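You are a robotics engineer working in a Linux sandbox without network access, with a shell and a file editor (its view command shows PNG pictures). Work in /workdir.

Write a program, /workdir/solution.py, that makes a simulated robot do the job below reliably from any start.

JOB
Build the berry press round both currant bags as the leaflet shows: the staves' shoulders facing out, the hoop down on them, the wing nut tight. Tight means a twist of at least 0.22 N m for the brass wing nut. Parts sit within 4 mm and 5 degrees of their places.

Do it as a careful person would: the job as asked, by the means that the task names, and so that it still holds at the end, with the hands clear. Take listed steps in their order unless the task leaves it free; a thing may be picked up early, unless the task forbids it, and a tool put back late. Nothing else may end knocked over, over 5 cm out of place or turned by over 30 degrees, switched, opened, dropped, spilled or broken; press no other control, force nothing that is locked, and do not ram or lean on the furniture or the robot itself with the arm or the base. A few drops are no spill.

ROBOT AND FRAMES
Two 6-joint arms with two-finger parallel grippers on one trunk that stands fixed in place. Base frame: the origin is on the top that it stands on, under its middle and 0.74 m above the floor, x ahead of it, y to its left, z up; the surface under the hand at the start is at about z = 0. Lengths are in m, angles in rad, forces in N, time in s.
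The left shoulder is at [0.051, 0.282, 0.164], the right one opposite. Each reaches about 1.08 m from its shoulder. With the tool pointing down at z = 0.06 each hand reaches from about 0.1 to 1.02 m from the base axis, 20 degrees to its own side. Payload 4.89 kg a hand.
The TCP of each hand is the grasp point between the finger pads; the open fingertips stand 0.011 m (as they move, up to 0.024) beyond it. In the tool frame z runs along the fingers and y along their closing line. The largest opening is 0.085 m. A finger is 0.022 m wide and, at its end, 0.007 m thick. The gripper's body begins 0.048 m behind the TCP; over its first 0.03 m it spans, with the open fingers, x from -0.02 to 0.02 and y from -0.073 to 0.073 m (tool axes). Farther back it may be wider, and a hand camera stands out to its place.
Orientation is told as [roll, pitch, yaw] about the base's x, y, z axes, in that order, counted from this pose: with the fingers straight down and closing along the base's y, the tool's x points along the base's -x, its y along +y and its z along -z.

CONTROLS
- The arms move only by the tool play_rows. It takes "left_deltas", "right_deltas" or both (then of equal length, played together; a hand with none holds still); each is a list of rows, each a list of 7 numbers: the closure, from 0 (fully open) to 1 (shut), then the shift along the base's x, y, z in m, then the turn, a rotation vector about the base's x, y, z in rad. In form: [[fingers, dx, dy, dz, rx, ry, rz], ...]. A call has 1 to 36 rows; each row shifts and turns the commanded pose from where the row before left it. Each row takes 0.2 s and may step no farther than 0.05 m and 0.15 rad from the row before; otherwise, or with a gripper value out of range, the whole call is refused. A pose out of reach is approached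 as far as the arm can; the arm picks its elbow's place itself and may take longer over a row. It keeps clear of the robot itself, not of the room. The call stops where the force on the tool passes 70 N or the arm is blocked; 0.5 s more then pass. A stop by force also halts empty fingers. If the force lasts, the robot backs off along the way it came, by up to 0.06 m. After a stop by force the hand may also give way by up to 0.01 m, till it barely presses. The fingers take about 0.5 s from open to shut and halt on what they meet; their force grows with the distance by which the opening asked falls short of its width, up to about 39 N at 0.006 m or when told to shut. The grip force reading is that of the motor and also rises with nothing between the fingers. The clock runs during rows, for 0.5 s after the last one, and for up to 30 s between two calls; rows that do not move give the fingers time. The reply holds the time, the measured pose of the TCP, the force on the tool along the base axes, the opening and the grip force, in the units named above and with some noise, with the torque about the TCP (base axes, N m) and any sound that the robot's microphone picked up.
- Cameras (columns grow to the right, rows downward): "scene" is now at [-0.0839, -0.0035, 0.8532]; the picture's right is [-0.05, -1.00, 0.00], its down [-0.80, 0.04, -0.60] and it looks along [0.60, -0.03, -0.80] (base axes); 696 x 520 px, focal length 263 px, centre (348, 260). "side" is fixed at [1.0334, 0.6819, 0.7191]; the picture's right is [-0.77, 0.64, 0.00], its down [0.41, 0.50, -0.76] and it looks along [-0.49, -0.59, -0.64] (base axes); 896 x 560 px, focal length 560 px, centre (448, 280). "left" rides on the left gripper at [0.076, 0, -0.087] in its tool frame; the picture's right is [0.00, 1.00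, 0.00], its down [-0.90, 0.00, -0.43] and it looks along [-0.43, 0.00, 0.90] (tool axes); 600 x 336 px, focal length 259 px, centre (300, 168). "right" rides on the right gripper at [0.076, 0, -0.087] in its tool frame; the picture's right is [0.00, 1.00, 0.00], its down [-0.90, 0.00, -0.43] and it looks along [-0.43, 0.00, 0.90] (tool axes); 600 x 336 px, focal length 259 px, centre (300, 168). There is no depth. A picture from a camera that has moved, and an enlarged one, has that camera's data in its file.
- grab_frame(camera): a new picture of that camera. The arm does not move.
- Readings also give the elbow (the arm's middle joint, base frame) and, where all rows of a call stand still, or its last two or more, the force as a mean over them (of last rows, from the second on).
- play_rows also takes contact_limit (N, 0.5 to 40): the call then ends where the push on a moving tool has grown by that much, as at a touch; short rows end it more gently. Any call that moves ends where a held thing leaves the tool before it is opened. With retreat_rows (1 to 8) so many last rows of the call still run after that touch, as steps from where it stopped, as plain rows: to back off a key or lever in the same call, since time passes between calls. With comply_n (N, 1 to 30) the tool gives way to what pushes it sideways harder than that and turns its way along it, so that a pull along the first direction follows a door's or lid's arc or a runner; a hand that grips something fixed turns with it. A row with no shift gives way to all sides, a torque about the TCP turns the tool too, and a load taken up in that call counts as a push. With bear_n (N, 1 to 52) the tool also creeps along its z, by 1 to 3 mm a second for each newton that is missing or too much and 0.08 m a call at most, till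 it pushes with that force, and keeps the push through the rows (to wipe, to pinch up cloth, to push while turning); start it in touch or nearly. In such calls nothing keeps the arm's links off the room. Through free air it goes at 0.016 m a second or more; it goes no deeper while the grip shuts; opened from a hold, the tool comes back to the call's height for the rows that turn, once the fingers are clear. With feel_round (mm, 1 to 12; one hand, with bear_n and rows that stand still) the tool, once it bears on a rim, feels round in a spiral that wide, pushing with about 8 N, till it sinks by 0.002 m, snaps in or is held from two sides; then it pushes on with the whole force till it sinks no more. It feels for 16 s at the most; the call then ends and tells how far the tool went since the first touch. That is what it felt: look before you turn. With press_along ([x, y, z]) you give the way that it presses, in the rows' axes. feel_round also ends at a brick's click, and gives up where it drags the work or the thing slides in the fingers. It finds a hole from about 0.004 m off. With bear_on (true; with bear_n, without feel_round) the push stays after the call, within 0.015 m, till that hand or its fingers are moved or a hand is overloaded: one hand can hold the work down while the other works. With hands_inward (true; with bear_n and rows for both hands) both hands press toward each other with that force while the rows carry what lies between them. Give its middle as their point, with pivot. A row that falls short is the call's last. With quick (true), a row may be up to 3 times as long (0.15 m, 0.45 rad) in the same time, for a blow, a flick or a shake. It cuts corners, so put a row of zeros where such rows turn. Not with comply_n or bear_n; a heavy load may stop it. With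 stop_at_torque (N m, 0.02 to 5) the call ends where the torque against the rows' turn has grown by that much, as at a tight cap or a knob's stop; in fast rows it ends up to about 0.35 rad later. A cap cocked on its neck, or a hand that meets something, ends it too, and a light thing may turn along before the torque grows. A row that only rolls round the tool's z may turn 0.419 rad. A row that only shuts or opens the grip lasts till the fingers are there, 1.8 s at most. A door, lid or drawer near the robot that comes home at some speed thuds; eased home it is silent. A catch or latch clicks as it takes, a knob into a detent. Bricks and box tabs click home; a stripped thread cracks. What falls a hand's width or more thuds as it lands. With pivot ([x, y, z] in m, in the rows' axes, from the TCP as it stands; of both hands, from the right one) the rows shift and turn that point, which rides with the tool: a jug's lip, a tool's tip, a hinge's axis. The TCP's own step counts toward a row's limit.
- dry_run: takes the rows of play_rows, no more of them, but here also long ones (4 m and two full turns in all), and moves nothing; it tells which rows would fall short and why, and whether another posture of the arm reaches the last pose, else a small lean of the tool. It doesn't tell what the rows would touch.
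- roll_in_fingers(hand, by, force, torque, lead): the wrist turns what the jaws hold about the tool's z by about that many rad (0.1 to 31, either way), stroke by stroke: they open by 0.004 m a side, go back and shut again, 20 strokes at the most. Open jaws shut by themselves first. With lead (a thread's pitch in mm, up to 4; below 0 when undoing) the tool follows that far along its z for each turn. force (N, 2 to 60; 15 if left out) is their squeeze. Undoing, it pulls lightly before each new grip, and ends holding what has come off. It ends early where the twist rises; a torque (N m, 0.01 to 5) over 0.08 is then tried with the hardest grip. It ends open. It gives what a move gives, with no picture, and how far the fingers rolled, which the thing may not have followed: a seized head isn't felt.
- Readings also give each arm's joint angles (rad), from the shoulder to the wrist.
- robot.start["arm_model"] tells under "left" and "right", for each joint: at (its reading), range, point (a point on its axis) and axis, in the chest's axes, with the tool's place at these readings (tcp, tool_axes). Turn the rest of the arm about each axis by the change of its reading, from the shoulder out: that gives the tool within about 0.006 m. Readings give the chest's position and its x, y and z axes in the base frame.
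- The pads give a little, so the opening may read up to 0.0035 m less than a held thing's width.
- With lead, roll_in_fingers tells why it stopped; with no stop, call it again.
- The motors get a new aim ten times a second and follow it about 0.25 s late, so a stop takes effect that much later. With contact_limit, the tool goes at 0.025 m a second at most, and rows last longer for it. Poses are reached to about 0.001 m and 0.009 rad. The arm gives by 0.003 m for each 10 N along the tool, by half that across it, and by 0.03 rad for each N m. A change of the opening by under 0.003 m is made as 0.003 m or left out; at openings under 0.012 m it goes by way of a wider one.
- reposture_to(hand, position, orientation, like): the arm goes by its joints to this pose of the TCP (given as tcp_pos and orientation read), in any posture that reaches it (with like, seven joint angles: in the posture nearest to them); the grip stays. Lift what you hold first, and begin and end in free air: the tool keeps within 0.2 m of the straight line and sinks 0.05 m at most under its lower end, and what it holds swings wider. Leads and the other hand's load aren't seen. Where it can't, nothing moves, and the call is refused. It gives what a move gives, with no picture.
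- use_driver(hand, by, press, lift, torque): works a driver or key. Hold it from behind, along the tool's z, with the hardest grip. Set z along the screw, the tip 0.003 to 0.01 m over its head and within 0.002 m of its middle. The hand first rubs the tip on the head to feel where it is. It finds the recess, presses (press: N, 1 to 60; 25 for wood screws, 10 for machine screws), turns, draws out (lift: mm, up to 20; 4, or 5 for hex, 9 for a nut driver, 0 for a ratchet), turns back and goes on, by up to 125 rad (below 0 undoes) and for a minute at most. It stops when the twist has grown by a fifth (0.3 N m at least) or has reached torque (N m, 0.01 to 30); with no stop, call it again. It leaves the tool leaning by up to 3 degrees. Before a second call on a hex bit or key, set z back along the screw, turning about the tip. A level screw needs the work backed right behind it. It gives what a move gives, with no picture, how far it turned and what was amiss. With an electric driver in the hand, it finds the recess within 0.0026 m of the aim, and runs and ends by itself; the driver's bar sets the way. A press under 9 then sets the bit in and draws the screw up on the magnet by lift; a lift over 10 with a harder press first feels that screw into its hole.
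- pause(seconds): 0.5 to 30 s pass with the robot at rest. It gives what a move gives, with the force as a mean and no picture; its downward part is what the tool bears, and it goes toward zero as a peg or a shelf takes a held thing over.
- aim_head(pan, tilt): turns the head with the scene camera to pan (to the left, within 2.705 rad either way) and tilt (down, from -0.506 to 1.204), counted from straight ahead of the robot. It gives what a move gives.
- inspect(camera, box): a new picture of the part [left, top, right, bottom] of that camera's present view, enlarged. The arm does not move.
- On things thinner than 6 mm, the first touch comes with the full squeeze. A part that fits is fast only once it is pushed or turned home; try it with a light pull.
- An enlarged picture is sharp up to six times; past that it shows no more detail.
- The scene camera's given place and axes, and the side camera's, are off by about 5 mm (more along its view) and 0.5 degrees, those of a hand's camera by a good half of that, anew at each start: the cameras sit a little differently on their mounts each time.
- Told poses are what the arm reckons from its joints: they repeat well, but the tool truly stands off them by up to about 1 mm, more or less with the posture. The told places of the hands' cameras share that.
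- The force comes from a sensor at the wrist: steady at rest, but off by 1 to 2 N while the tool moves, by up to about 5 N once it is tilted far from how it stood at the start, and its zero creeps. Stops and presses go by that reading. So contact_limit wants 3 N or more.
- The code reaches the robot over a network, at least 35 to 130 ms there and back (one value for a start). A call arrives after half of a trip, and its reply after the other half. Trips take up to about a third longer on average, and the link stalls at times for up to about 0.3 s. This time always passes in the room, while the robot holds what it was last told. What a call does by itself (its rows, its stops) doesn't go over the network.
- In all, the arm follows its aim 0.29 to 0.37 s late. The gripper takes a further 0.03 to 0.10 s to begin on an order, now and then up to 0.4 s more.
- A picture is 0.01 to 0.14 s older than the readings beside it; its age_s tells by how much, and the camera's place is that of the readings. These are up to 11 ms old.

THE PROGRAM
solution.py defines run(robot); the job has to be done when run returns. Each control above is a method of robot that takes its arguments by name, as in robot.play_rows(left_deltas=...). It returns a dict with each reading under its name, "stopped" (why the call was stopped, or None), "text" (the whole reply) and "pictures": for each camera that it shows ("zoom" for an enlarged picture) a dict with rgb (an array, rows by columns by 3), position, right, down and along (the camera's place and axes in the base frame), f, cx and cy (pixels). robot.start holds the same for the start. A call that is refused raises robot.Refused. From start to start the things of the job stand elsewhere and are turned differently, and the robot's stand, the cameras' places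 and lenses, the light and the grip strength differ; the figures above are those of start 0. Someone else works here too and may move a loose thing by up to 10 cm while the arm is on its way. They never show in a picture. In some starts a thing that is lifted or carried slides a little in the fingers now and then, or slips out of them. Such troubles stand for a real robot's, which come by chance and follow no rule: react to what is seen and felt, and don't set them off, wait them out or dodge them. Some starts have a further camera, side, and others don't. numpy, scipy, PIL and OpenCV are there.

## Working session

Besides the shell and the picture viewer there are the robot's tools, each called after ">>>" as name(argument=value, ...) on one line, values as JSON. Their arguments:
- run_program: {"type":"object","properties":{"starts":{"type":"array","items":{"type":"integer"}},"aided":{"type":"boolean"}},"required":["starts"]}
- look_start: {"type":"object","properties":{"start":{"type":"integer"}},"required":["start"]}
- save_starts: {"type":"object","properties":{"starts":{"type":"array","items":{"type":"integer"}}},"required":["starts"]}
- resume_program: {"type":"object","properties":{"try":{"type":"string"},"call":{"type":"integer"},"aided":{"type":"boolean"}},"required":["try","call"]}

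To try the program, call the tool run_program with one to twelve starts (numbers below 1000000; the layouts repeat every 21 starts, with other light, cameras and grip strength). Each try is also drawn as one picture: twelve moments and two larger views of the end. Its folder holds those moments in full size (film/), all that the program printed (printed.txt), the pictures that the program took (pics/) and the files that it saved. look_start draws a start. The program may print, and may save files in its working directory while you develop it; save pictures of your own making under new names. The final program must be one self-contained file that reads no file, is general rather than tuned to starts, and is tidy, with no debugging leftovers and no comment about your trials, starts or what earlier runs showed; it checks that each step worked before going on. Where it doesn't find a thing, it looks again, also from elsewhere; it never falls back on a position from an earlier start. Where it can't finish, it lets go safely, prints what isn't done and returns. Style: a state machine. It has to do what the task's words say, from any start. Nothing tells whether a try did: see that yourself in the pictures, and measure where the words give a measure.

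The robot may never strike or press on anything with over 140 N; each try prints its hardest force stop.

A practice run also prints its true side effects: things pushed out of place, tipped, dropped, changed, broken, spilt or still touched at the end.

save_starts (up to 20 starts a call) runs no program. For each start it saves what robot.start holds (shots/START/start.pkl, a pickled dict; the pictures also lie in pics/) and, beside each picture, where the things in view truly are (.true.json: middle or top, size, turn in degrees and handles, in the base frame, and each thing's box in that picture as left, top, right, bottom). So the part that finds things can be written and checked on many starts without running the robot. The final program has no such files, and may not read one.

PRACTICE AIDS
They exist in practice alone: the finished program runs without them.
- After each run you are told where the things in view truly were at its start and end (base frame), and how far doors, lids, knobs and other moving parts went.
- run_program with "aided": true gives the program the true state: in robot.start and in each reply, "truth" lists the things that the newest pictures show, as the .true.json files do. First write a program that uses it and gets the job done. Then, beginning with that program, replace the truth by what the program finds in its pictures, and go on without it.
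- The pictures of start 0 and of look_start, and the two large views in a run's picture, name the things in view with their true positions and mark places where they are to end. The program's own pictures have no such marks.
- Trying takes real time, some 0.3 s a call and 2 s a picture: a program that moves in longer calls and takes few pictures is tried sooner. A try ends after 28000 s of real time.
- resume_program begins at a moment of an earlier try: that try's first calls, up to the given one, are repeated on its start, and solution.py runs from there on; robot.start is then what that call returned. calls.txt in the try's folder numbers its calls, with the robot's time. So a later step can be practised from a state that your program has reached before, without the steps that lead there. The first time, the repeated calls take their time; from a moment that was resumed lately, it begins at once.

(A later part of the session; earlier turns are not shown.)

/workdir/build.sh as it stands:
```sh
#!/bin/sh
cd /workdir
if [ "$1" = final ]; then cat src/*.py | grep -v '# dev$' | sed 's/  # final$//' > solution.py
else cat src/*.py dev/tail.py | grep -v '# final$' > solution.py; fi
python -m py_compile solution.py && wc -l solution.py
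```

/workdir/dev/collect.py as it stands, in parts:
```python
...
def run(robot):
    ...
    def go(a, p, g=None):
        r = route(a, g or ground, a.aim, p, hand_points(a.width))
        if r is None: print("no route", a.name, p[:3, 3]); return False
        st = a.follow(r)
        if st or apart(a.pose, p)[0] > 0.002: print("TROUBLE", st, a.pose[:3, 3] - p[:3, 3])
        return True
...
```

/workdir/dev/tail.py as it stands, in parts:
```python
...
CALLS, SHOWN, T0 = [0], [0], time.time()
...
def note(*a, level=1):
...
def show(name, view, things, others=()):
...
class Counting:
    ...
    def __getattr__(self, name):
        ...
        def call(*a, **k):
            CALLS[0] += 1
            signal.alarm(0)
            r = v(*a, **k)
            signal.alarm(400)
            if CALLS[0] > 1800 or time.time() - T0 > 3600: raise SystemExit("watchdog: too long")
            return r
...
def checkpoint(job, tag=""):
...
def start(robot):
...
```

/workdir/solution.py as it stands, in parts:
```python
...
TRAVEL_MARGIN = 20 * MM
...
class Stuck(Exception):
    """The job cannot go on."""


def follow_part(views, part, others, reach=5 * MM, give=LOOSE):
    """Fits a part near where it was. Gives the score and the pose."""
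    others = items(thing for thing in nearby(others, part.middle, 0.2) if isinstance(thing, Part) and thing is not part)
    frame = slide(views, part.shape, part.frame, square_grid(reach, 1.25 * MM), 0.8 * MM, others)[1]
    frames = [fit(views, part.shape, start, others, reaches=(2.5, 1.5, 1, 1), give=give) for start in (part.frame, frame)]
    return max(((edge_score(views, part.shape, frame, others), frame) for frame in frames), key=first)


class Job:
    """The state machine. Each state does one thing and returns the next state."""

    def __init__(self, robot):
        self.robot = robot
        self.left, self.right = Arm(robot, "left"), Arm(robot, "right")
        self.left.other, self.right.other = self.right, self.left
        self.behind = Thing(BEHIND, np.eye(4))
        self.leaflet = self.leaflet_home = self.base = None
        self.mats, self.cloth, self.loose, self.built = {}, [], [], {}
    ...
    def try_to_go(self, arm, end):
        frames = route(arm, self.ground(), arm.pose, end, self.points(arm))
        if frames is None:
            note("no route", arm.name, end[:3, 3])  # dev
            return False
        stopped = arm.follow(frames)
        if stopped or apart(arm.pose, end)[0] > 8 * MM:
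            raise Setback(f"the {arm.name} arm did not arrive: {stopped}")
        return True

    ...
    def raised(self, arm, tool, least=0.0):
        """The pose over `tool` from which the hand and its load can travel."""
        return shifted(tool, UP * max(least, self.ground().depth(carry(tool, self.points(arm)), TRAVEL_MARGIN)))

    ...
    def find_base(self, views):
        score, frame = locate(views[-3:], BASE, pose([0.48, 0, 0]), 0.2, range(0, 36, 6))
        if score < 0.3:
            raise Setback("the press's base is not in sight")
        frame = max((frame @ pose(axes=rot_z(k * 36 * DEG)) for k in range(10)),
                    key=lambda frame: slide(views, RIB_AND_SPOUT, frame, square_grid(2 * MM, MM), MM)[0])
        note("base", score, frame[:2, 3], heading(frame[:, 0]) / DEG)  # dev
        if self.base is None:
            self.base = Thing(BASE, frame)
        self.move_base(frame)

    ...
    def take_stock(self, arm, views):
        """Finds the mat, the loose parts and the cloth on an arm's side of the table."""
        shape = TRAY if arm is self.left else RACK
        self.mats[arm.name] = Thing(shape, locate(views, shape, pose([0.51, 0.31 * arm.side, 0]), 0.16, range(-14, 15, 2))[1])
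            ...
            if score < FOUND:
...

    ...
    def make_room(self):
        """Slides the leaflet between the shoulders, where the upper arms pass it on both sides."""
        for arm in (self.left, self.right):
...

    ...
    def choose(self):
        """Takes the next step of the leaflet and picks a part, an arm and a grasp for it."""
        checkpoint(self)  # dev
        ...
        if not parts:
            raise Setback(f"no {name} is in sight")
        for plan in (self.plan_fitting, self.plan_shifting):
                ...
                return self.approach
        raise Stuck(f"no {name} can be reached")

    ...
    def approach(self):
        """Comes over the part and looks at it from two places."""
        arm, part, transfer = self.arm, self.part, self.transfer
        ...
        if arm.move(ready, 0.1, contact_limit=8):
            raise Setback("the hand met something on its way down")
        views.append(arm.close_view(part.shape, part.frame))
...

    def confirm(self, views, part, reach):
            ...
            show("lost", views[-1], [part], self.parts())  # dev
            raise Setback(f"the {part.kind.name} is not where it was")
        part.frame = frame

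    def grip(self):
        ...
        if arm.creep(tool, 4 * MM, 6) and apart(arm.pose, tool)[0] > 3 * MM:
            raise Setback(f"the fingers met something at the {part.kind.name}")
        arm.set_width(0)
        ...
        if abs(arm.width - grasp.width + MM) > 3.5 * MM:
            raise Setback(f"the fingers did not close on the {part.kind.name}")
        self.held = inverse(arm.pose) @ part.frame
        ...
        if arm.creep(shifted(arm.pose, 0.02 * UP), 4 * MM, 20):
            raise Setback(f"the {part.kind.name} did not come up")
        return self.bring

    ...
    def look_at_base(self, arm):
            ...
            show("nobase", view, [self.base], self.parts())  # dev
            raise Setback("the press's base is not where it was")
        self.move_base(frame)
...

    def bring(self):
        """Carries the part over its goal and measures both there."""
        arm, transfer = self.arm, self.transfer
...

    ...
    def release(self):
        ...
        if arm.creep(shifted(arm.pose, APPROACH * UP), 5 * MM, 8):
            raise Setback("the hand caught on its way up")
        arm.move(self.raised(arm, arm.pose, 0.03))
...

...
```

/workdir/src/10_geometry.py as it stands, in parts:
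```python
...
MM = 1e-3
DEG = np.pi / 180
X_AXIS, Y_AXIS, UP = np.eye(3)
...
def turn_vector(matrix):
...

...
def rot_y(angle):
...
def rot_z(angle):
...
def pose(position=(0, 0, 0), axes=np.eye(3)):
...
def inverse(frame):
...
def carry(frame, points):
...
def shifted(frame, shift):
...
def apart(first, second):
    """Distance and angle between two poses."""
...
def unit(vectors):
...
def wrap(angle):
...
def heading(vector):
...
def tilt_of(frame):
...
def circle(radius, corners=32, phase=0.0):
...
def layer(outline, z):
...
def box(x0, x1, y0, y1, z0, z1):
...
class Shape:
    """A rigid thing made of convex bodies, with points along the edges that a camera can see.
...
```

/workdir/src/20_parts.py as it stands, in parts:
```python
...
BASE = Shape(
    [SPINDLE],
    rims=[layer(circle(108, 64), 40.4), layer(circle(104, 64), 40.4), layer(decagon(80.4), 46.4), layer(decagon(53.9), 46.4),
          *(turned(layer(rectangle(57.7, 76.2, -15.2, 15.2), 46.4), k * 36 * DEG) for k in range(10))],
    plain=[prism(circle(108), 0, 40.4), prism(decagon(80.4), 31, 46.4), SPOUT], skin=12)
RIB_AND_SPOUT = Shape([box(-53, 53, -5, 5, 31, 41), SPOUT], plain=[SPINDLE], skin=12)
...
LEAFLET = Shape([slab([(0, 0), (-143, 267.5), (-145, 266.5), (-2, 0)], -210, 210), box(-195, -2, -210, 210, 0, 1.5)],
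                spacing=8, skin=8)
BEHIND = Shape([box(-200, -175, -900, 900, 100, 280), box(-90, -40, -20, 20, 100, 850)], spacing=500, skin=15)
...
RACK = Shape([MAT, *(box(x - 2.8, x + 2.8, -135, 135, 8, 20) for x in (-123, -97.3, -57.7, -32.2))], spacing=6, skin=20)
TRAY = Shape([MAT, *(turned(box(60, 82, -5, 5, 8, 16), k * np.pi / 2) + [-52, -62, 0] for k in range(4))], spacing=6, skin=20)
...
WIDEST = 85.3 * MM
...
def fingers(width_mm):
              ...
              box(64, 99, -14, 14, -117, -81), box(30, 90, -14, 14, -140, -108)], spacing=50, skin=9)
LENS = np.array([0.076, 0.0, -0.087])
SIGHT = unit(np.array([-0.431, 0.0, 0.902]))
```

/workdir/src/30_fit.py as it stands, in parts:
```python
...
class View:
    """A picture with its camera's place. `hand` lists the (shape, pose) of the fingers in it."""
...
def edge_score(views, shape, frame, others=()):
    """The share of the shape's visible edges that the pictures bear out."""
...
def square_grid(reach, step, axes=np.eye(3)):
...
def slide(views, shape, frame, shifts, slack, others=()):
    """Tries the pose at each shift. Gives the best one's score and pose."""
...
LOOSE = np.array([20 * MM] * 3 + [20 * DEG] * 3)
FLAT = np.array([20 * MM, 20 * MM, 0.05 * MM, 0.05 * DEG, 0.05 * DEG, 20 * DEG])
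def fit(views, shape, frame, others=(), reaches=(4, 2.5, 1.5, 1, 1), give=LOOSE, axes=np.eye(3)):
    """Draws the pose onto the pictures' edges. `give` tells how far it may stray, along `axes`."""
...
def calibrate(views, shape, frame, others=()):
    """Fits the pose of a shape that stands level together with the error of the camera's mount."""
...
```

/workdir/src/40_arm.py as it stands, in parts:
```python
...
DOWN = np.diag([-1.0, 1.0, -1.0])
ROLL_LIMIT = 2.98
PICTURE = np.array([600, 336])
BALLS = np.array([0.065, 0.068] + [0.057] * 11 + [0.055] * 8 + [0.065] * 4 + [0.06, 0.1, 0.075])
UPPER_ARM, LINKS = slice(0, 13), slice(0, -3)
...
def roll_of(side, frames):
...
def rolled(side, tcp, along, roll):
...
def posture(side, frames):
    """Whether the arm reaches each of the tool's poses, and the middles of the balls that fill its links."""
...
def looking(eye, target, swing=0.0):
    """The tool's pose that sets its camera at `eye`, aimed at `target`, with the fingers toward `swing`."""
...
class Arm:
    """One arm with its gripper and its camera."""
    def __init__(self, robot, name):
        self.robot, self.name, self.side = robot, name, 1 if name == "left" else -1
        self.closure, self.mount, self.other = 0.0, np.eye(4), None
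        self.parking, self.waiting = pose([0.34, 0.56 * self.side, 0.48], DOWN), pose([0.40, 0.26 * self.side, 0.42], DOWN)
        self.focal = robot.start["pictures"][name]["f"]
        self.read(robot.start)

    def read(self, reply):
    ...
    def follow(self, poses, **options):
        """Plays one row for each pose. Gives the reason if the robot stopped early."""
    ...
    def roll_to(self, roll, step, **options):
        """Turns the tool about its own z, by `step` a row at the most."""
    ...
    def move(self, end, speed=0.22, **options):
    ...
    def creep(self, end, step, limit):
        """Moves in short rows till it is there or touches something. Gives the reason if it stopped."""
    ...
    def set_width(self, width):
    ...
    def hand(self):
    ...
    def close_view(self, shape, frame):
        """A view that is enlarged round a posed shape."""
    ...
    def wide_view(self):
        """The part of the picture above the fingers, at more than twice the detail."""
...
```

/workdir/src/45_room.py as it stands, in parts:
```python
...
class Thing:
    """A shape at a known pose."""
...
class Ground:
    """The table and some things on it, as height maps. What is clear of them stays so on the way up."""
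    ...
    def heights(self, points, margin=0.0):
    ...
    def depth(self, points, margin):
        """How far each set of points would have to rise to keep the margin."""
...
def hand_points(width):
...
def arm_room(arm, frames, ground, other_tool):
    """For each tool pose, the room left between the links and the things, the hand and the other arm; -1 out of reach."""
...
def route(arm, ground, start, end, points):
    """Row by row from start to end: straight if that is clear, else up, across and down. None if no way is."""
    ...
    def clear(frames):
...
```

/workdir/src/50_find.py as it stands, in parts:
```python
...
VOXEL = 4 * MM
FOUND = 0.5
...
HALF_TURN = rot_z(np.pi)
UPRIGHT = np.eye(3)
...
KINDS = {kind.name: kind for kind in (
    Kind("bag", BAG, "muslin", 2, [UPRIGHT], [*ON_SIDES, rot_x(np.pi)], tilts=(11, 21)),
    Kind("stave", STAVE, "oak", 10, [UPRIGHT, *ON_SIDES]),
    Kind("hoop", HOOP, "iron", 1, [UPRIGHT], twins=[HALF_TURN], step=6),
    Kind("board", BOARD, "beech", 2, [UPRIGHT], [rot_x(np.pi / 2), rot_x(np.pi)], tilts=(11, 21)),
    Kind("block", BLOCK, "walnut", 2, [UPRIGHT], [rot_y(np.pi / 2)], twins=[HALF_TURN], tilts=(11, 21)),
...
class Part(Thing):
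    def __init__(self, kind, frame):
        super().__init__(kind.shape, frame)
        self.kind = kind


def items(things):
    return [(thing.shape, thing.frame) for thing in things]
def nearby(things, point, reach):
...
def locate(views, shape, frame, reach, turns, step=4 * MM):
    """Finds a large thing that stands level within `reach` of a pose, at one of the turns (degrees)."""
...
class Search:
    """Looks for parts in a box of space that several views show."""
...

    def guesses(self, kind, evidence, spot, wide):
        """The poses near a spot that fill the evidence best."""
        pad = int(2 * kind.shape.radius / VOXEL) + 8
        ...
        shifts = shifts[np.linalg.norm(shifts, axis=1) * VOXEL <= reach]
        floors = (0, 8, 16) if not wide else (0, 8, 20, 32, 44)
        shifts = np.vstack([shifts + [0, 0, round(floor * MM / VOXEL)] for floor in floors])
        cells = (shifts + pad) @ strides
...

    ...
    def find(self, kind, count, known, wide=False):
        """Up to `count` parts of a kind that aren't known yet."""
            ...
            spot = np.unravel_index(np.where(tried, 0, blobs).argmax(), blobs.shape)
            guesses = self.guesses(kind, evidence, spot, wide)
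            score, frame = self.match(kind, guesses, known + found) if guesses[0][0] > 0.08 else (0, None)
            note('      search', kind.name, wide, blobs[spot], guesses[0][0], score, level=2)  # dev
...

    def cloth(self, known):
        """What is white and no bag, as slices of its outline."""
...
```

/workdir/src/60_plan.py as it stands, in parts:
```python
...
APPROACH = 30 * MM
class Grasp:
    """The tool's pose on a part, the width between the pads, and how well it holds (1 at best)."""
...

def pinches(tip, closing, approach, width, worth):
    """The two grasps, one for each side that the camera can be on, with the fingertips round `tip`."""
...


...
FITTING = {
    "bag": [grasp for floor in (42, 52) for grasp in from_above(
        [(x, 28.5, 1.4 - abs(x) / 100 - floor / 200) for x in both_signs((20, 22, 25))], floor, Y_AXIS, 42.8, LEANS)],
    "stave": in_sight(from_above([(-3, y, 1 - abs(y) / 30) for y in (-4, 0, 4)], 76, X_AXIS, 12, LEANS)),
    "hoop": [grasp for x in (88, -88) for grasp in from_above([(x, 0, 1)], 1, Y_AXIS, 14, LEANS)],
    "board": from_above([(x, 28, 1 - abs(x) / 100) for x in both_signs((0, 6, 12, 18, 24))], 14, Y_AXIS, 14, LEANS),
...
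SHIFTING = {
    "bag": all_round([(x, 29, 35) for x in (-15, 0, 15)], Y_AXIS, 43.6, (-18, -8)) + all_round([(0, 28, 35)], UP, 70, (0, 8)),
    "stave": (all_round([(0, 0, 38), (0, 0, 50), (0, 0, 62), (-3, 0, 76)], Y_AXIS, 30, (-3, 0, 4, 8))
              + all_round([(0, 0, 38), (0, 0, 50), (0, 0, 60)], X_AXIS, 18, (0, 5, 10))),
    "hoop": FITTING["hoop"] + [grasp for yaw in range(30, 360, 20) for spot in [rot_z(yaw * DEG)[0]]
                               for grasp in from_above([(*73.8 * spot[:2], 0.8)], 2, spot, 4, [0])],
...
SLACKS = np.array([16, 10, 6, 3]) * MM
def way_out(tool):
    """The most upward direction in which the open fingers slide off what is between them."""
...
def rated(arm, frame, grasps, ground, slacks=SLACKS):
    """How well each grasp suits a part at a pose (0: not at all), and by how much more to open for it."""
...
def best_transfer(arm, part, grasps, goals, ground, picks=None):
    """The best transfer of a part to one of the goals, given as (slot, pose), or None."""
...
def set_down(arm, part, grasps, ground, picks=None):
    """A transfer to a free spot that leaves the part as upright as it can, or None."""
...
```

```bash
cd /workdir; cat > src/65_place.py <<'E'


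# ---------------------------------------------------------------- the workplace

PLACES = {
    "bag": [pose([0, 0, 31 * MM], axes) for axes in (UPRIGHT, HALF_TURN)],
    "stave": [pose(axes=rot_z(k * 36 * DEG)) @ pose([67 * MM, 0, 31 * MM]) for k in range(10)],
    "hoop": [pose([0, 0, 105 * MM])],
    "board": [pose([0, 0, 101 * MM], axes) for axes in (UPRIGHT, HALF_TURN)],
    "block": [pose([x * MM, 0, 129 * MM], rot_z(np.pi / 2)) for x in (-25, 25)],
    "plate": [pose([0, 0, 153 * MM])],
    "nut": [pose([0, 0, 171 * MM])]}

UNSEEN = Thing(Shape([box(300, 750, -700, 700, 0, 200)], spacing=200, skin=30), np.eye(4))
SURVEY = [(0.44, 0.56, 0.42), (0.30, 0.33, 0.32), (0.44, 0.30, 0.30), (0.57, 0.33, 0.32), (0.44, 0.04, 0.18)]
ELSEWHERE = [(0, 0, 0), (0.04, -0.05, -0.05), (0.02, 0.05, 0.04), (0.06, -0.1, 0)]
ROUND_BASE = [(0, 0, 0), (-0.13, 0, 0), (0, 0.14, -1.5), (0.12, 0, -2.4), (0, -0.11, 1.4), (0.08, 0.1, 0)]
SETTLED = np.array([20 * MM, 20 * MM, 0.3 * MM, 0.1 * DEG, 0.1 * DEG, 20 * DEG])


class Setback(Exception):
    """A step did not go as planned. The job frees the hand, looks round and carries on from what it sees."""


class Stuck(Exception):
    """The job cannot go on."""


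def follow_part(views, part, others, reach=5 * MM, give=LOOSE):
    """Fits a part near where it was. Gives the score and the pose."""
    others = items(thing for thing in nearby(others, part.middle, 0.2) if isinstance(thing, Part) and thing is not part)
    frame = slide(views, part.shape, part.frame, square_grid(reach, 1.25 * MM), 0.8 * MM, others)[1]
    frames = [fit(views, part.shape, start, others, reaches=(2.5, 1.5, 1, 1), give=give) for start in (part.frame, frame)]
    return max(((edge_score(views, part.shape, frame, others), frame) for frame in frames), key=first)


class Workplace:
    """What is known of the table, and the ways to look at it and to move over it."""

    def __init__(self, robot):
        self.robot = robot
        self.left, self.right = Arm(robot, "left"), Arm(robot, "right")
        self.left.other, self.right.other = self.right, self.left
        self.behind = Thing(BEHIND, np.eye(4))
        self.leaflet = self.base = None
        self.mats, self.cloth, self.loose, self.built = {}, [], [], {}
        self.arm, self.part, self.held = self.right, None, None
        self.rounds = 0

    # ------------------------------------------------------------ what is known

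    def parts(self):
        return [*self.loose, *self.built.values()]

    def missing(self, name):
        return KINDS[name].count - sum(part.kind.name == name for part in self.parts())

    def things(self, but=None):
        things = [self.behind, self.leaflet, self.base, *self.mats.values(), *self.cloth, *self.parts()]
        return [thing for thing in things if thing is not None and thing is not but] + [UNSEEN] * (len(self.mats) < 2)

    def ground(self):
        return Ground(self.things(but=self.part if self.held is not None else None))

    def move_base(self, frame):
        frame = pose([*frame[:2, 3], 0], rot_z(heading(frame[:, 0])))
        for part in self.built.values():
            part.frame = frame @ inverse(self.base.frame) @ part.frame
        self.base.frame = frame

    def open_slots(self, name):
        return [slot for slot in range(len(PLACES[name])) if (name, slot) not in self.built]

    def misfit(self, part, slot):
        """How far a part is from a place: distance and angle."""
        place = self.base.frame @ PLACES[part.kind.name][slot]
        angle = min(apart(part.frame, place @ pose(axes=twin))[1] for twin in part.kind.twins)
        return np.linalg.norm(part.middle - carry(place, part.shape.middle)), angle

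    # ------------------------------------------------------------ moving about

    def points(self, arm):
        load = [carry(self.held, self.part.shape.skin)] if self.held is not None and arm is self.arm else []
        return np.vstack([hand_points(arm.width), *load])

    def try_to_go(self, arm, end):
        frames = route(arm, self.ground(), arm.pose, end, self.points(arm))
        if frames is None:
            note("no route", arm.name, end[:3, 3])  # dev
            return False
        stopped = arm.follow(frames)
        if stopped or apart(arm.pose, end)[0] > 8 * MM:
            raise Setback(f"the {arm.name} arm did not arrive: {stopped}")
        return True

    def go(self, arm, end):
        if apart(arm.pose, end)[0] + 0.2 * apart(arm.pose, end)[1] > 3 * MM and not self.try_to_go(arm, end):
            raise Setback(f"there is no way for the {arm.name} arm")

    def raised(self, arm, tool, least=0.0):
        """The pose over `tool` from which the hand and its load can travel."""
        return shifted(tool, UP * max(least, self.ground().depth(carry(tool, self.points(arm)), TRAVEL_MARGIN)))

    def clear_away(self, arm):
        """Makes way for an arm: the other one goes to its parking place."""
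        if apart(arm.other.pose, arm.other.parking)[0] > 0.01:
            self.go(arm.other, arm.other.parking)

    def stand_by(self):
        for arm in (self.arm, self.arm.other):
            self.go(arm, arm.waiting)

    # ------------------------------------------------------------ the leaflet

    def find_leaflet(self):
        view = View(self.robot.grab_frame(camera="scene")["pictures"]["scene"])
        score, frame = max((slide([view], LEAFLET, pose([0.27, 0, 0], rot_z(angle * DEG)), square_grid(0.17, 5 * MM), 4 * MM)
                            for angle in range(-20, 21, 2)), key=first)
        self.leaflet = Thing(LEAFLET, fit([view], LEAFLET, frame, reaches=(8, 5, 3, 3), give=FLAT))
        note("leaflet", score, self.leaflet.frame[:2, 3], heading(self.leaflet.frame[:, 0]) / DEG)  # dev

    def slide_leaflet(self, shift):
        """Takes the leaflet's stand by its top edge and slides it."""
        frame = self.leaflet.frame
        down, behind = unit(frame[:3, :3] @ [143, 0, -267.5]), Ground([self.behind])
        options = []
        for arm, along, lean in itertools.product((self.left, self.right), np.arange(0, 0.191, 0.01), range(-30, 11, 10)):
            closing = arm.side * unit(np.cross(down, frame[:3, 1]))
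            approach = np.cos(lean * DEG) * down - arm.side * np.sin(lean * DEG) * frame[:3, 1]
            grip = pose(carry(frame, [-0.144, arm.side * along, 0.267]) + 5 * MM * down,
                        np.column_stack([np.cross(closing, approach), closing, approach]))
            tools = np.array([shifted(grip, share * shift - back * down) for share in (0, 1) for back in (0, 0.06)])
            if arm_room(arm, tools, behind, arm.other.pose).min() > 0 and arm.side * (2 * frame[1, 3] + shift[1]) <= 0.02:
                room = (behind.distance(posture(arm.side, tools)[1]) - BALLS).min()
                options.append((room - abs(lean) * 0.1 * MM, arm, grip))
        for _, arm, grip in sorted(options, key=first, reverse=True)[:20]:
            if self.try_to_go(arm, shifted(grip, -0.06 * down)):
                self.arm = arm
                arm.set_width(0.05)
                arm.move(grip, 0.08, contact_limit=8)
                arm.set_width(0)
                arm.move(shifted(arm.pose, shift), 0.05, contact_limit=15)
                arm.set_width(0.04)
                arm.move(shifted(arm.pose, -0.06 * down), 0.1)
                self.leaflet.frame = shifted(frame, shift)
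                self.go(arm, arm.waiting)
                break
        self.find_leaflet()

    # ------------------------------------------------------------ looking round

    def survey_views(self, arm):
        """Views of an arm's side of the table, from other places in each round."""
        self.clear_away(arm)
        views = []
        for x, y, aim in SURVEY:
            eye = (np.array([x, y, 0.5]) + ELSEWHERE[self.rounds % len(ELSEWHERE)]) * [1, arm.side, 1]
            if self.try_to_go(arm, looking(eye, [0.54, arm.side * aim, 0])):
                if arm.width < 0.08:
                    arm.set_width(WIDEST)
                views.append(arm.wide_view())
        if len(views) < 2:
            raise Setback(f"the {arm.name} arm cannot look round")
        return views

    def refit_base(self, views, reach=5 * MM):
        """Fits the base near where it was. Tells whether it is there."""
        others = items(nearby(self.parts(), self.base.middle, 0.25))
        frame = slide(views, BASE, self.base.frame, square_grid(reach, MM), 0.7 * MM, others)[1]
        frame = fit(views, BASE, frame, others, reaches=(2, 1.5, 1, 1), give=SETTLED)
        score = edge_score(views, BASE, frame, others)
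        note("  base", score, (frame - self.base.frame)[:3, 3] / MM, wrap(heading(frame[:, 0]) - heading(self.base.frame[:, 0])) / DEG)  # dev
        if score > 0.4:
            self.move_base(frame)
        return score > 0.4

    def find_base(self, views):
        if self.base is not None and self.refit_base(views[-3:], 10 * MM):
            return
        score, frame = locate(views[-3:], BASE, pose([0.48, 0, 0]), 0.2, range(0, 36, 6))
        note("base", score, frame[:2, 3], heading(frame[:, 0]) / DEG)  # dev
        if score < 0.25:
            raise Setback("the press's base is not in sight")
        turns = [frame @ pose(axes=rot_z(k * 36 * DEG)) for k in range(10)]
        if self.built:
            self.move_base(min(turns, key=lambda frame: apart(frame, self.base.frame)[1]))
        else:
            shifts = square_grid(2 * MM, MM)
            self.base = Thing(BASE, max(turns, key=lambda frame: slide(views, RIB_AND_SPOUT, frame, shifts, MM)[0]))

    def calibrate_camera(self, arm, views):
        """Finds how the camera sits on its mount, from views all round the base."""
        middle = self.base.frame[:3, 3] + 0.06 * UP
        close = [arm.view((125, 70, 475, 266)) for x, y, swing in ROUND_BASE
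                 if self.try_to_go(arm, looking(middle + [x, arm.side * y, 0.33], middle, arm.side * swing))]
        frame, mount = calibrate(close, BASE, self.base.frame)
        note("mount", arm.name, len(close), mount[:3, 3] / MM, turn_vector(mount[:3, :3]) / DEG, edge_score(close, BASE, frame), frame[:2, 3], heading(frame[:, 0]) / DEG)  # dev
        if edge_score(close, BASE, frame) < 0.6:
            self.base = None
            raise Setback("the press's base does not look as it should")
        self.move_base(frame)
        arm.mount = mount
        for view in views:
            view.camera = view.told @ mount

    def audit(self, views):
        """Forgets the parts of the press's last two steps that the views don't show in their places."""
        steps = list(KINDS)
        now = next((k for k, name in enumerate(steps) if self.open_slots(name)), len(steps))
        for (name, slot), part in list(self.built.items()):
            if steps.index(name) >= now - 1:
                score = follow_part(views, part, self.parts(), 2.5 * MM, SETTLED)[0]
                note("  audit", name, slot, score)  # dev
                if score < 0.3:
                    del self.built[name, slot]

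    def take_stock(self, arm, views):
        """Finds the mat, the loose parts and the cloth on an arm's side of the table."""
        usual = ("bag", "stave", "plate") if arm is self.right else ("nut", "hoop", "board", "block")
        names = KINDS if len(self.mats) == 2 else usual
        shape = TRAY if arm is self.left else RACK
        self.mats[arm.name] = Thing(shape, locate(views, shape, pose([0.51, 0.31 * arm.side, 0]), 0.16, range(-14, 15, 2))[1])
        for part in [part for part in self.loose if part.middle[1] * arm.side > -0.05]:
            score, part.frame = follow_part(views, part, self.parts())
            note("  again", part.kind.name, score, level=2)  # dev
            if score < FOUND:
                self.loose.remove(part)
        low, high = sorted((0.74 * arm.side, -0.14 * arm.side))
        search = Search(views, [0.2, low, -8 * MM], [0.72, high, 0.22 if self.built else 0.12])
        for wide, name in itertools.product((False, True), names):
            if self.missing(name):
                self.loose += search.find(KINDS[name], self.missing(name), self.things(), wide)
        if arm is self.right:
            self.cloth = search.cloth(self.things())
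        note("stock", arm.name, "missing", {name: self.missing(name) for name in KINDS if self.missing(name)})  # dev
        show("stock", views[len(views) // 2], [self.base, self.mats[arm.name], *self.parts()])  # dev
E
cat > src/70_job.py <<'E'


# ---------------------------------------------------------------- the job

class Way:
    """How a part comes down to its place (mm).

    It passes the spindle's tip `aside` of its aim, goes slowly over the last `entry`, and is safe to
    let go once it is within `caught` of its seat.
    """

    def __init__(self, entry, caught, aim=(0, 0, 0), aside=0):
        self.entry, self.caught, self.aim, self.aside = entry * MM, caught * MM, pose(np.array(aim) * MM), aside * MM


WAYS = {"bag": Way(18, 7, (0, 1.2, 0), 4), "stave": Way(20, 11), "hoop": Way(26, 12), "board": Way(30, 7, (0, 0.5, 0), 4),
        "block": Way(6, 6), "plate": Way(48, 8), "nut": Way(6, 1.2, (0, 0, 24))}
ONTO_TABLE = Way(6, 100)
FEELERS = layer(circle(2 * MM, 6), 0)

RESTING = np.array([5 * MM, 5 * MM, 0.3 * MM, 0.5 * DEG, 0.5 * DEG, 5 * DEG])
MEASURED = np.array([5 * MM, 5 * MM, MM, 0.5 * DEG, 0.5 * DEG, 5 * DEG])
FIRM = np.array([MM, 0.3 * MM, MM, 0.3 * DEG, 0.7 * DEG, 0.5 * DEG])
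SLID = np.array([2 * MM, 0.3 * MM, 2 * MM, 0.5 * DEG, 5 * DEG, DEG])

STROKE, WING_ROOM, TIGHT = 2.9, 30 * DEG, 0.33
MOST_TRANSFERS, MOST_STROKES, MOST_SETBACKS = 90, 60, 25


class Job(Workplace):
    """The state machine. Each state does one thing and returns the next state."""

    def __init__(self, robot):
        super().__init__(robot)
        self.transfer = self.leaflet_home = self.trouble = None
        self.transfers = self.strokes = self.setbacks = 0

    def run(self, state):
        while state:
            try:
                state = state()
            except (Setback, Stuck, self.robot.Refused) as trouble:
                note("!!", type(trouble).__name__, trouble, level=0)  # dev
                self.setbacks += 1
                if self.trouble is None and (isinstance(trouble, Stuck) or self.setbacks > MOST_SETBACKS):
                    self.trouble, self.setbacks = trouble, MOST_SETBACKS
                state = self.recover if self.setbacks <= MOST_SETBACKS + 3 else self.report

    # ------------------------------------------------------------ getting ready

    def make_room(self):
        """Slides the leaflet between the shoulders, where the upper arms pass it on both sides."""
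        for arm in (self.left, self.right):
            if arm.pose[2, 3] < 0.4:
                arm.move(shifted(arm.pose, UP * (0.4 - arm.pose[2, 3])))
        self.find_leaflet()
        self.stand_by()
        offset = carry(self.leaflet.frame, [-0.115, 0, 0.215])[1]
        if abs(offset) > 0.025:
            self.leaflet_home = self.leaflet.frame
            self.slide_leaflet(-offset / self.leaflet.frame[1, 1] * self.leaflet.frame[:3, 1])
        self.arm = self.right
        return self.survey

    def survey(self):
        """Looks over the table, first on the side where the work was, and again from elsewhere if parts are missing."""
        for _ in range(2):
            for arm in (self.arm, self.arm.other):
                self.arm, views = arm, self.survey_views(arm)
                self.find_base(views)
                if arm.mount is UNKNOWN_MOUNT:
                    self.calibrate_camera(arm, views)
                self.audit(views)
                self.take_stock(arm, views)
                if not any(self.missing(name) for name in KINDS):
                    return self.choose
            self.rounds += 1
        return self.choose

    # ------------------------------------------------------------ planning a step

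    def choose(self):
        """Takes the next step of the leaflet and picks a part, an arm and a grasp for it."""
        checkpoint(self)  # dev
        name = next((name for name in KINDS if self.open_slots(name)), None)
        if name is None or self.trouble:
            return self.tidy
        self.transfers += 1
        if self.transfers > MOST_TRANSFERS:
            raise Stuck(f"the {name} does not go to its place")
        parts = sorted((part for part in self.loose if part.kind.name == name),
                       key=lambda part: (tilt_of(part.frame) > 40 * DEG, np.linalg.norm(part.middle - self.base.middle)))
        if not parts:
            raise Setback(f"no {name} is in sight")
        blockers = sorted((part for part in nearby(self.loose, parts[0].middle, 0.1) if part not in parts),
                          key=lambda part: (part.moves, np.linalg.norm(part.middle - parts[0].middle)))
        for candidates, plan in ((parts, self.plan_fitting), (parts, self.plan_shifting), (blockers, self.plan_shifting)):
            for rank in (0, 1):
                if self.pick_best(candidates, plan, rank):
                    note("==", self.part.kind.name, self.transfer.slot, self.arm.name, self.part.middle, "merit", self.transfer.merit, self.transfer.pick_slack / MM, self.transfer.place_slack / MM, "t", self.arm.reply["clock"])  # dev
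                    return self.approach
        raise Setback(f"no {name} can be reached")

    def pick_best(self, parts, plan, rank):
        """Plans for each part with its nearer (rank 0) or its farther arm, and keeps the best plan."""
        options = []
        for part in parts:
            nearer = self.left if part.middle[1] + 0.1 * self.arm.side > self.base.frame[1, 3] else self.right
            arm = nearer.other if rank else nearer
            transfer = plan(arm, part)
            if transfer:
                options.append((transfer.merit / (1 + part.setbacks), arm, part, transfer))
                if options[-1][0] > 0.6:
                    break
        if options:
            _, self.arm, self.part, self.transfer = max(options, key=first)
        return bool(options)

    def plan_fitting(self, arm, part):
        kind, ground = part.kind, Ground(self.things(but=part))
        aims = {slot: self.base.frame @ PLACES[kind.name][slot] @ WAYS[kind.name].aim for slot in self.open_slots(kind.name)}
        slots = sorted(aims, key=lambda slot: arm.side * carry(aims[slot], kind.shape.middle)[1])
        picks = rated(arm, part.frame, FITTING[kind.name], ground)
        for some in (slots[:2], slots[2:]):
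            goals = [(slot, aims[slot] @ pose(axes=twin)) for slot in some for twin in kind.twins]
            transfer = best_transfer(arm, part, FITTING[kind.name], goals, ground, picks)
            if transfer:
                return transfer
        return None

    def plan_shifting(self, arm, part):
        return set_down(arm, part, SHIFTING[part.kind.name], Ground(self.things(but=part)))

    # ------------------------------------------------------------ looking closely

    def confirm(self, views, reach):
        """Measures the part in close views."""
        part = self.part
        score, frame = follow_part(views, part, self.parts(), reach, RESTING if len(views) < 2 else MEASURED)
        note("  seen", score, (carry(frame, part.shape.middle) - part.middle) / MM, apart(frame, part.frame)[1] / DEG, "tilt", tilt_of(frame) / DEG, "z", carry(frame, part.shape.corners)[:, 2].min() / MM)  # dev
        if score < 0.4:
            show("lost", views[-1], [part], self.parts())  # dev
            self.loose.remove(part)
            raise Setback(f"the {part.kind.name} is not where it was")
        part.frame = frame

    def look_at_part(self):
        return self.arm.close_view(self.part.shape, self.part.frame)

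    def look_at_base(self):
        view = self.arm.close_view(BASE, self.base.frame)
        if not self.refit_base([view]):
            show("nobase", view, [self.base], self.parts())  # dev
            raise Setback("the press's base is not where it was")
        show("base", view, [self.base, *self.built.values(), self.part])  # dev

    def look_in_hand(self):
        """Measures how the part sits in the fingers. Tells whether it could be made out."""
        tool, shape = self.arm.pose, self.part.shape
        expected = tool @ self.held
        views = [self.arm.close_view(shape, expected)]

        def fitted(guess, give, doubt):
            frame = fit(views, shape, guess, reaches=(2, 1.5, 1, 0.7), give=give, axes=tool[:3, :3])
            shift, angle = apart(frame @ inverse(self.held) @ PADS, tool @ PADS)
            return edge_score(views, shape, frame) - doubt * (1 + shift / (12 * MM) + angle / (20 * DEG)), frame

        swung = [tool @ PADS @ pose(axes=rot_y(angle * DEG)) @ inverse(PADS) @ self.held for angle in range(-32, 33, 2)]
        shifts = square_grid(15 * MM, MM, tool[:3, [0, 2]])
        slid = sorted((slide(views, shape, frame, shifts, 0.6 * MM) for frame in swung), key=first, reverse=True)
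        options = [fitted(expected, FIRM, 0), *(fitted(frame, SLID, 0.08) for _, frame in slid[:4])]
        score, self.part.frame = max(options, key=first)
        change = inverse(PADS) @ inverse(tool) @ self.part.frame @ inverse(self.held) @ PADS  # dev
        note("  in hand", options[0][0], max(o[0] for o in options[1:]), change[:3, 3] / MM, turn_vector(change[:3, :3]) / DEG, self.arm.width / MM)  # dev
        show("held", views[0], [self.part])  # dev
        self.held = inverse(tool) @ self.part.frame
        return score > 0.28

    def accept(self):
        """Counts the part as built in if it sits in an open place. A part placed just once has to sit closer."""
        part = self.part
        share = 0.75 if part.placings < 2 else 1
        for slot in self.open_slots(part.kind.name):
            distance, angle = self.misfit(part, slot)
            if distance < 10 * MM: note("  misfit", distance / MM, angle / DEG)  # dev
            if distance < share * 4 * MM and angle < share * 5 * DEG and part.kind.name != "nut":
                self.loose.remove(part)
                self.built[part.kind.name, slot] = part
                return True
        return False

    # ------------------------------------------------------------ moving a part

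    def approach(self):
        """Comes over the part and looks at it from two places."""
        arm, part, transfer = self.arm, self.part, self.transfer
        self.clear_away(arm)
        planned, tool = part.frame, part.frame @ transfer.grasp.frame
        arm.set_width(transfer.grasp.width + transfer.pick_slack)
        ready = shifted(tool, APPROACH * way_out(tool))
        asides = [shifted(ready, way * 0.05 * tool[:3, 1]) for way in (1, -1, 0)]
        if not any(self.try_to_go(arm, self.raised(arm, aside, 0.07)) for aside in asides):
            raise Setback(f"there is no way to the {part.kind.name}")
        views = [self.look_at_part()]
        self.confirm(views, 8 * MM)
        if apart(part.frame, planned)[0] > 3 * MM:
            return self.choose
        self.go(arm, self.raised(arm, ready))
        if arm.move(ready, 0.1, contact_limit=8):
            raise Setback("the hand met something on its way down")
        views.append(self.look_at_part())
        self.confirm(views, 3 * MM)
        show("approach", views[-1], [part], self.parts())  # dev
        if self.accept() or apart(part.frame, planned)[0] > 3 * MM or apart(part.frame, planned)[1] > 3 * DEG:
            return self.choose
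        return self.grip

    def grip(self):
        arm, part, grasp = self.arm, self.part, self.transfer.grasp
        tool = part.frame @ grasp.frame
        arm.move(shifted(tool, APPROACH * way_out(tool)), 0.05)
        if arm.creep(tool, 4 * MM, 6) and apart(arm.pose, tool)[0] > 3 * MM:
            raise Setback(f"the fingers met something at the {part.kind.name}")
        arm.set_width(0)
        note("  gripped", (arm.width - grasp.width) / MM, arm.squeeze, arm.force)  # dev
        if abs(arm.width - grasp.width + MM) > 3.5 * MM:
            raise Setback(f"the fingers did not close on the {part.kind.name}")
        held = inverse(arm.pose) @ part.frame
        held[1, 3] = inverse(grasp.frame)[1, 3]
        if arm.creep(shifted(arm.pose, 0.02 * UP), 4 * MM, 20):
            raise Setback(f"the {part.kind.name} did not come up")
        self.held, part.moves = held, part.moves + 1
        return self.bring

    def bring(self):
        """Carries the part over its goal and measures both there."""
        arm, part, transfer = self.arm, self.part, self.transfer
        if part.kind.name == "nut" and transfer.slot is not None:
            transfer.goal = transfer.goal @ pose(axes=rot_z(STROKE - roll_of(arm.side, transfer.goal @ inverse(self.held))))
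        tool = transfer.goal @ inverse(self.held)
        self.go(arm, self.raised(arm, tool))
        made_out = self.look_in_hand()
        if transfer.slot is None:
            return self.lower
        shift, angle = apart(transfer.goal @ inverse(self.held), tool)
        if made_out and (shift > 2.5 * MM or angle > 2 * DEG):
            grasp = Grasp(inverse(self.held), transfer.grasp.width)
            (made_out,), (transfer.place_slack,) = rated(arm, transfer.goal, [grasp], self.ground(), SLACKS[1:])
        if not made_out:
            raise Setback(f"the {part.kind.name} has slid in the fingers")
        within = inverse(self.base.frame) @ transfer.goal
        self.look_at_base()
        transfer.goal = self.base.frame @ within
        return self.lower

    def sink(self, seat):
        """Goes straight down, touch by touch, while the part still sinks. Gives the tool's height over `seat`."""
        arm = self.arm
        for limit in (6, 8, 10):
            before = arm.pose[2, 3]
            stopped = arm.creep(shifted(arm.pose, UP * (seat - 4 * MM - before)), 1.2 * MM, limit)
            self.check_grip()
            if not stopped or arm.pose[2, 3] - seat < 2 * MM or before - arm.pose[2, 3] < 0.5 * MM:
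                break
        return arm.pose[2, 3] - seat

    def holding(self):
        return self.held is not None and self.arm.width > self.transfer.grasp.width / 2

    def check_grip(self):
        if not self.holding():
            raise Setback(f"the {self.part.kind.name} slipped out of the fingers")

    def lower(self):
        """Lowers the part by touch. Where it lands on a rim, it tries a ring of spots round its aim."""
        arm, part, transfer = self.arm, self.part, self.transfer
        way = ONTO_TABLE if transfer.slot is None else WAYS[part.kind.name]
        tool = transfer.goal @ inverse(self.held)
        arm.move(shifted(self.raised(arm, tool, way.entry), way.aside * transfer.goal[:3, 1]), 0.05)
        arm.creep(shifted(tool, way.entry * UP), 5 * MM, 8)
        gap = self.sink(tool[2, 3])
        note("  lowered", (arm.pose - tool)[:3, 3] / MM, arm.force, arm.torque, bool(arm.reply["stopped"]))  # dev
        for feeler in FEELERS if transfer.tries else ():
            if gap > way.caught:
                arm.move(shifted(arm.pose, 3 * MM * UP), 0.05)
                arm.move(shifted(tool, feeler + (gap + 3 * MM) * UP), 0.05)
                gap = self.sink(tool[2, 3])
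                note("  felt", (arm.pose - tool)[:3, 3] / MM, arm.force, arm.torque)  # dev
        if gap <= way.caught:
            return self.start_thread if way is WAYS["nut"] else self.release
        transfer.tries += 1
        if transfer.tries > 1:
            raise Setback(f"the {part.kind.name} does not go down")
        self.rise()
        return self.bring

    def rise(self):
        """Goes straight up till the hand and its load are clear."""
        arm = self.arm
        if arm.creep(self.raised(arm, arm.pose, 0.01), 5 * MM, 15):
            raise Setback("the hand caught on its way up")

    def release(self):
        arm, part, transfer = self.arm, self.part, self.transfer
        part.frame = pose([*(arm.pose @ self.held)[:2, 3], transfer.goal[2, 3]], transfer.goal[:3, :3])
        part.placings += transfer.slot is not None
        self.held = None
        arm.set_width(transfer.grasp.width + transfer.place_slack)
        if arm.creep(shifted(arm.pose, APPROACH * UP), 5 * MM, 8):
            raise Setback("the hand caught on its way up")
        return self.check

    def check(self):
        """Looks from two places whether the part stays where it was put."""
        arm = self.arm
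        views = [self.look_at_part()]
        asides = [shifted(arm.pose, way * 0.04 * arm.pose[:3, 1]) for way in (1, -1, 0)]
        arm.move(self.raised(arm, arm.pose))
        if not any(self.try_to_go(arm, self.raised(arm, aside, 0.03)) for aside in asides):
            raise Setback("there is no way up")
        if self.transfer.slot is not None:
            self.look_at_base()
        views.append(self.look_at_part())
        self.confirm(views, 5 * MM)
        show("put", views[-1], [self.part], self.parts())  # dev
        self.accept()
        return self.choose

    # ------------------------------------------------------------ the wing nut

    def start_thread(self):
        """Turns the nut on the spindle's tip, then pulls lightly to feel that the thread has it."""
        checkpoint(self, "nut")  # dev
        arm = self.arm
        arm.roll_to(0, 0.2, bear_n=4)
        arm.roll_to(-STROKE, 0.2, bear_n=4)
        self.check_grip()
        if arm.creep(shifted(arm.pose, 5 * MM * UP), 0.5 * MM, 7):
            return self.wind_back
        self.transfer.tries += 1
        if self.transfer.tries > 3:
            raise Setback("the nut does not take the thread")
        self.rise()
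        return self.bring

    def wind_back(self):
        """Lets go of the nut, passes back over its wings and takes it again."""
        arm, nut, grasp = self.arm, self.part, self.transfer.grasp
        self.strokes += 1
        if self.strokes > MOST_STROKES:
            raise Stuck("the nut does not come tight")
        if self.held is not None:
            nut.frame, self.held = arm.pose @ self.held, None
        arm.set_width(grasp.width + 14 * MM)
        arm.move(shifted(arm.pose, 0.04 * UP))
        square = roll_of(arm.side, nut.frame @ grasp.frame)
        square += np.pi * np.floor((STROKE + WING_ROOM - square) / np.pi)
        arm.roll_to(min(square + WING_ROOM, STROKE), 0.4)
        self.confirm([self.look_at_part()], 3 * MM)
        show("nut", self.look_at_part(), [nut], self.parts())  # dev
        tool = rolled(arm.side, carry(nut.frame, grasp.frame[:3, 3]), -UP, arm.roll)
        arm.move(shifted(tool, 0.04 * UP), 0.05)
        if arm.creep(tool, 5 * MM, 8):
            raise Setback("the fingers met the nut")
        arm.set_width(0)
        self.held = inverse(arm.pose) @ nut.frame
        return self.turn_nut

    def turn_nut(self):
        arm, nut = self.arm, self.part
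        for _ in range(4):
            near = (arm.pose @ self.held)[2, 3] - PLACES["nut"][0][2, 3] < 5 * MM
            stopped = arm.roll_to(-STROKE, 0.08 if near else 0.3, bear_n=3, stop_at_torque=TIGHT)
            note("  stroke", self.strokes, (arm.pose @ self.held)[:3, 3] / MM, arm.roll, arm.force, arm.torque, stopped)  # dev
            if stopped:
                checkpoint(self, "tight")  # dev
                return self.finish_nut
            if arm.roll < 0.05 - STROKE:
                break
        return self.wind_back

    def finish_nut(self):
        arm, nut = self.arm, self.part
        for _ in range(4):
            arm.roll_to(arm.roll - 0.01, 0.01)
            note("  torque", arm.roll, arm.force, arm.torque)  # dev
            if abs(arm.torque[2]) > TIGHT:
                break
        nut.frame, self.held = arm.pose @ self.held, None
        arm.set_width(0.046)
        arm.move(shifted(arm.pose, 0.08 * UP))
        self.look_at_base()
        self.loose.remove(nut)
        self.built["nut", 0] = nut
        return self.choose

    # ------------------------------------------------------------ after a setback, and at the end

    def recover(self):
        """Puts down what the hand holds, or frees the empty hand, so that the job can look round again."""
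        arm = self.arm
        if self.part is not None:
            self.part.setbacks += 1
        if self.holding():
            return self.put_aside
        if self.held is not None:
            self.loose.remove(self.part)
            self.held = None
        if arm.squeeze > 10:
            arm.set_width(arm.width + 8 * MM)
        if arm.pose[2, 3] < 0.3:
            arm.creep(self.raised(arm, arm.pose, 0.04), 5 * MM, 15)
        return self.tidy if self.trouble else self.survey

    def put_aside(self):
        """Finds a free spot on the table for the part in the hand."""
        arm, part = self.arm, self.part
        self.rise()
        part.frame = arm.pose @ self.held
        grasp = Grasp(inverse(self.held), self.transfer.grasp.width)
        transfer = set_down(arm, part, [grasp], self.ground(), (np.ones(1), SLACKS[:1]))
        if transfer is None:
            raise Setback(f"there is no room to put the {part.kind.name} down")
        self.transfer = transfer
        return self.bring

    def tidy(self):
        """Takes the hands away and slides the leaflet back to where it stood."""
        self.stand_by()
        for _ in range(2 if self.leaflet_home is not None else 0):
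            self.find_leaflet()
            shift = (self.leaflet_home - self.leaflet.frame)[:3, 3]
            if np.linalg.norm(shift) > 0.015:
                self.slide_leaflet(shift)
        return self.report

    def report(self):
        undone = [name for name in KINDS if self.open_slots(name)]
        print(f"Not done: {', '.join(undone)} ({self.trouble})." if undone else "The press is built and its nut is tight.")


def run(robot):
    job, state = start(robot)  # dev
    job.run(state)  # dev
    job = Job(robot)  # final
    job.run(job.make_room)  # final
E
python - <<'E'
p='/workdir/src/40_arm.py'; s=open(p).read()
s=s.replace("self.closure, self.mount, self.other = 0.0, np.eye(4), None","self.closure, self.mount, self.other = 0.0, UNKNOWN_MOUNT, None")
s=s.replace("ROLL_LIMIT = 2.98\n","ROLL_LIMIT = 2.98\nUNKNOWN_MOUNT = np.eye(4)\n")
open(p,'w').write(s)
p='/workdir/src/20_parts.py'; s=open(p).read()
s=s.replace("LENS = np.array","PADS = pose([0, 0, 0.012])\nLENS = np.array")
open(p,'w').write(s)
p='/workdir/src/50_find.py'; s=open(p).read()
s=s.replace('''        self.kind = kind

''','''        self.kind = kind
        self.moves = self.placings = self.setbacks = 0

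''')
s=s.replace('''    def guesses(self, kind, evidence, spot, wide):
        """The poses near a spot that fill the evidence best."""''','''    def guesses(self, kind, evidence, spot, floors, wide):
        """The poses near a spot that fill the evidence best, with their lowest points at one of the floors."""''')
s=s.replace('''        floors = (0, 8, 16) if not wide else (0, 8, 20, 32, 44)
        shifts = np.vstack([shifts + [0, 0, round(floor * MM / VOXEL)] for floor in floors])''','''        shifts = np.vstack([shifts + [0, 0, floor] for floor in np.unique(np.round(floors / VOXEL).astype(int))])''')
s=s.replace('''            guesses = self.guesses(kind, evidence, spot, wide)
''','''            floors = np.array([0, 8, 16]) * MM
            if wide:
                under = Ground(known).heights(self.low + VOXEL * np.array([*spot, 0]) + square_grid(0.02, 0.01))
                floors = np.append(floors, np.minimum(under, self.low[2] + VOXEL * self.size[2] - 0.04))
            guesses = self.guesses(kind, evidence, spot, floors, wide)
''')
open(p,'w').write(s)
p='/workdir/dev/tail.py'; s=open(p).read()
s=s.replace("CALLS[0] > 1800 or time.time() - T0 > 3600","CALLS[0] > 2200 or time.time() - T0 > 5400")
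open(p,'w').write(s)
E
./build.sh; sed -n 1,30p dev/findtest.py; cat dev/data.py
```

```text
1996 solution.py
exec(open('/workdir/dev/data.py').read())
ks=[int(a) for a in sys.argv[1:]] or STARTS
for k in ks:
    D=load(k); known=[Thing(LEAFLET,D['S']['leaflet']),Thing(BASE,D['cal']['right'][0])]
    ims=[]
    for h,s,names in (('right',-1,('bag','stave','plate')),('left',1,('nut','hoop','board','block'))):
        vs=D['views'][h]
        if len(vs)<3: continue
        t=time.time()
        shape=RACK if s<0 else TRAY
        sc,F=locate(vs,shape,pose([0.51,0.31*s,0]),0.13,range(-12,13,2)); known.append(Thing(shape,F))
        print(k,h,'mat',round(edge_score(vs,shape,F),2),F[:2,3],round(time.time()-t,1))
        S=Search(vs,[0.2,min(s*0.74,-s*0.1),-0.008],[0.72,max(s*0.74,-s*0.1),0.12])
        for n in names:
          if not os.environ.get('ONLY') or n in os.environ['ONLY']:
            t=time.time(); LOG.clear()
            f=S.find(KINDS[n],KINDS[n].count,known)
            if len(f)<KINDS[n].count: f+=S.find(KINDS[n],KINDS[n].count-len(f),known+f,True)
            known+=f
            errs=[]
            for p in f:
                tr=[x for x in D['truth'] if n in x['name']]
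                if tr:
                    d=min((p.middle-x['centre'] for x in tr),key=np.linalg.norm); errs.append(round(np.linalg.norm(d)*1e3,1))
            print('  ',n,len(f),round(time.time()-t,1),[l[1:] for l in LOG],'err',[float(e) for e in errs])
        if s<0: t=time.time(); cl=S.cloth(known); known+=cl; print('   cloth',len(cl),round(time.time()-t,1))
        ims.append(overlay(vs[2],[(t.shape,t.frame) for t in known if t.shape is not LEAFLET],k=1))
    pickle.dump([(getattr(t,'kind',None) and t.kind.name,t.frame) for t in known],open(f'/workdir/dev/found{k}.pkl','wb'))
    cv2.imwrite(f'/workdir/pics/find{k}.png',np.vstack(ims)[...,::-1])
exec(open('/workdir/dev/lib.py').read())
import os
def load(k):
    f=sorted(glob.glob(f'/workdir/runs/*_start{k}/survey.pkl'))[-1]; S=pickle.load(open(f,'rb'))
    c=f.replace('survey.pkl','cal.pkl')
    mk=lambda r,m=np.eye(4): View(r['pic'],m,[(fingers(85),r['pose'])])
    if not os.path.exists(c):
        vs=[mk(r) for r in S['right']['survey'][-3:]]
        sc,B=max((slide(vs,BASE,pose([0.48,0,0],rot_z(y*DEG)),square_grid(0.16,0.004),0.004) for y in range(0,36,4)),key=lambda t:t[0])
        out={}
        for h in ('right','left'):
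            vs=[mk(r) for r in S[h]['base']]
            F,m=calibrate(vs,BASE,B); out[h]=(F,m)
            print(k,h,len(vs),F[:2,3],round(heading(F[:,0])/DEG,2),m[:3,3]*1e3,turn_vector(m[:3,:3])/DEG,round(edge_score(vs,BASE,F),2))
        pickle.dump(out,open(c,'wb'))
    cal=pickle.load(open(c,'rb'))
    T=json.load(open(f'/workdir/shots/{k}/pics/000_scene.true.json'))['things']
    return dict(S=S,cal=cal,truth=T,views={h:[mk(r,cal[h][1]) for r in S[h]['survey']] for h in ('right','left')},close={h:[mk(r,cal[h][1]) for r in S[h]['base']] for h in ('right','left')})
STARTS=[0,1,2,3,12,13,14,17,18]
```

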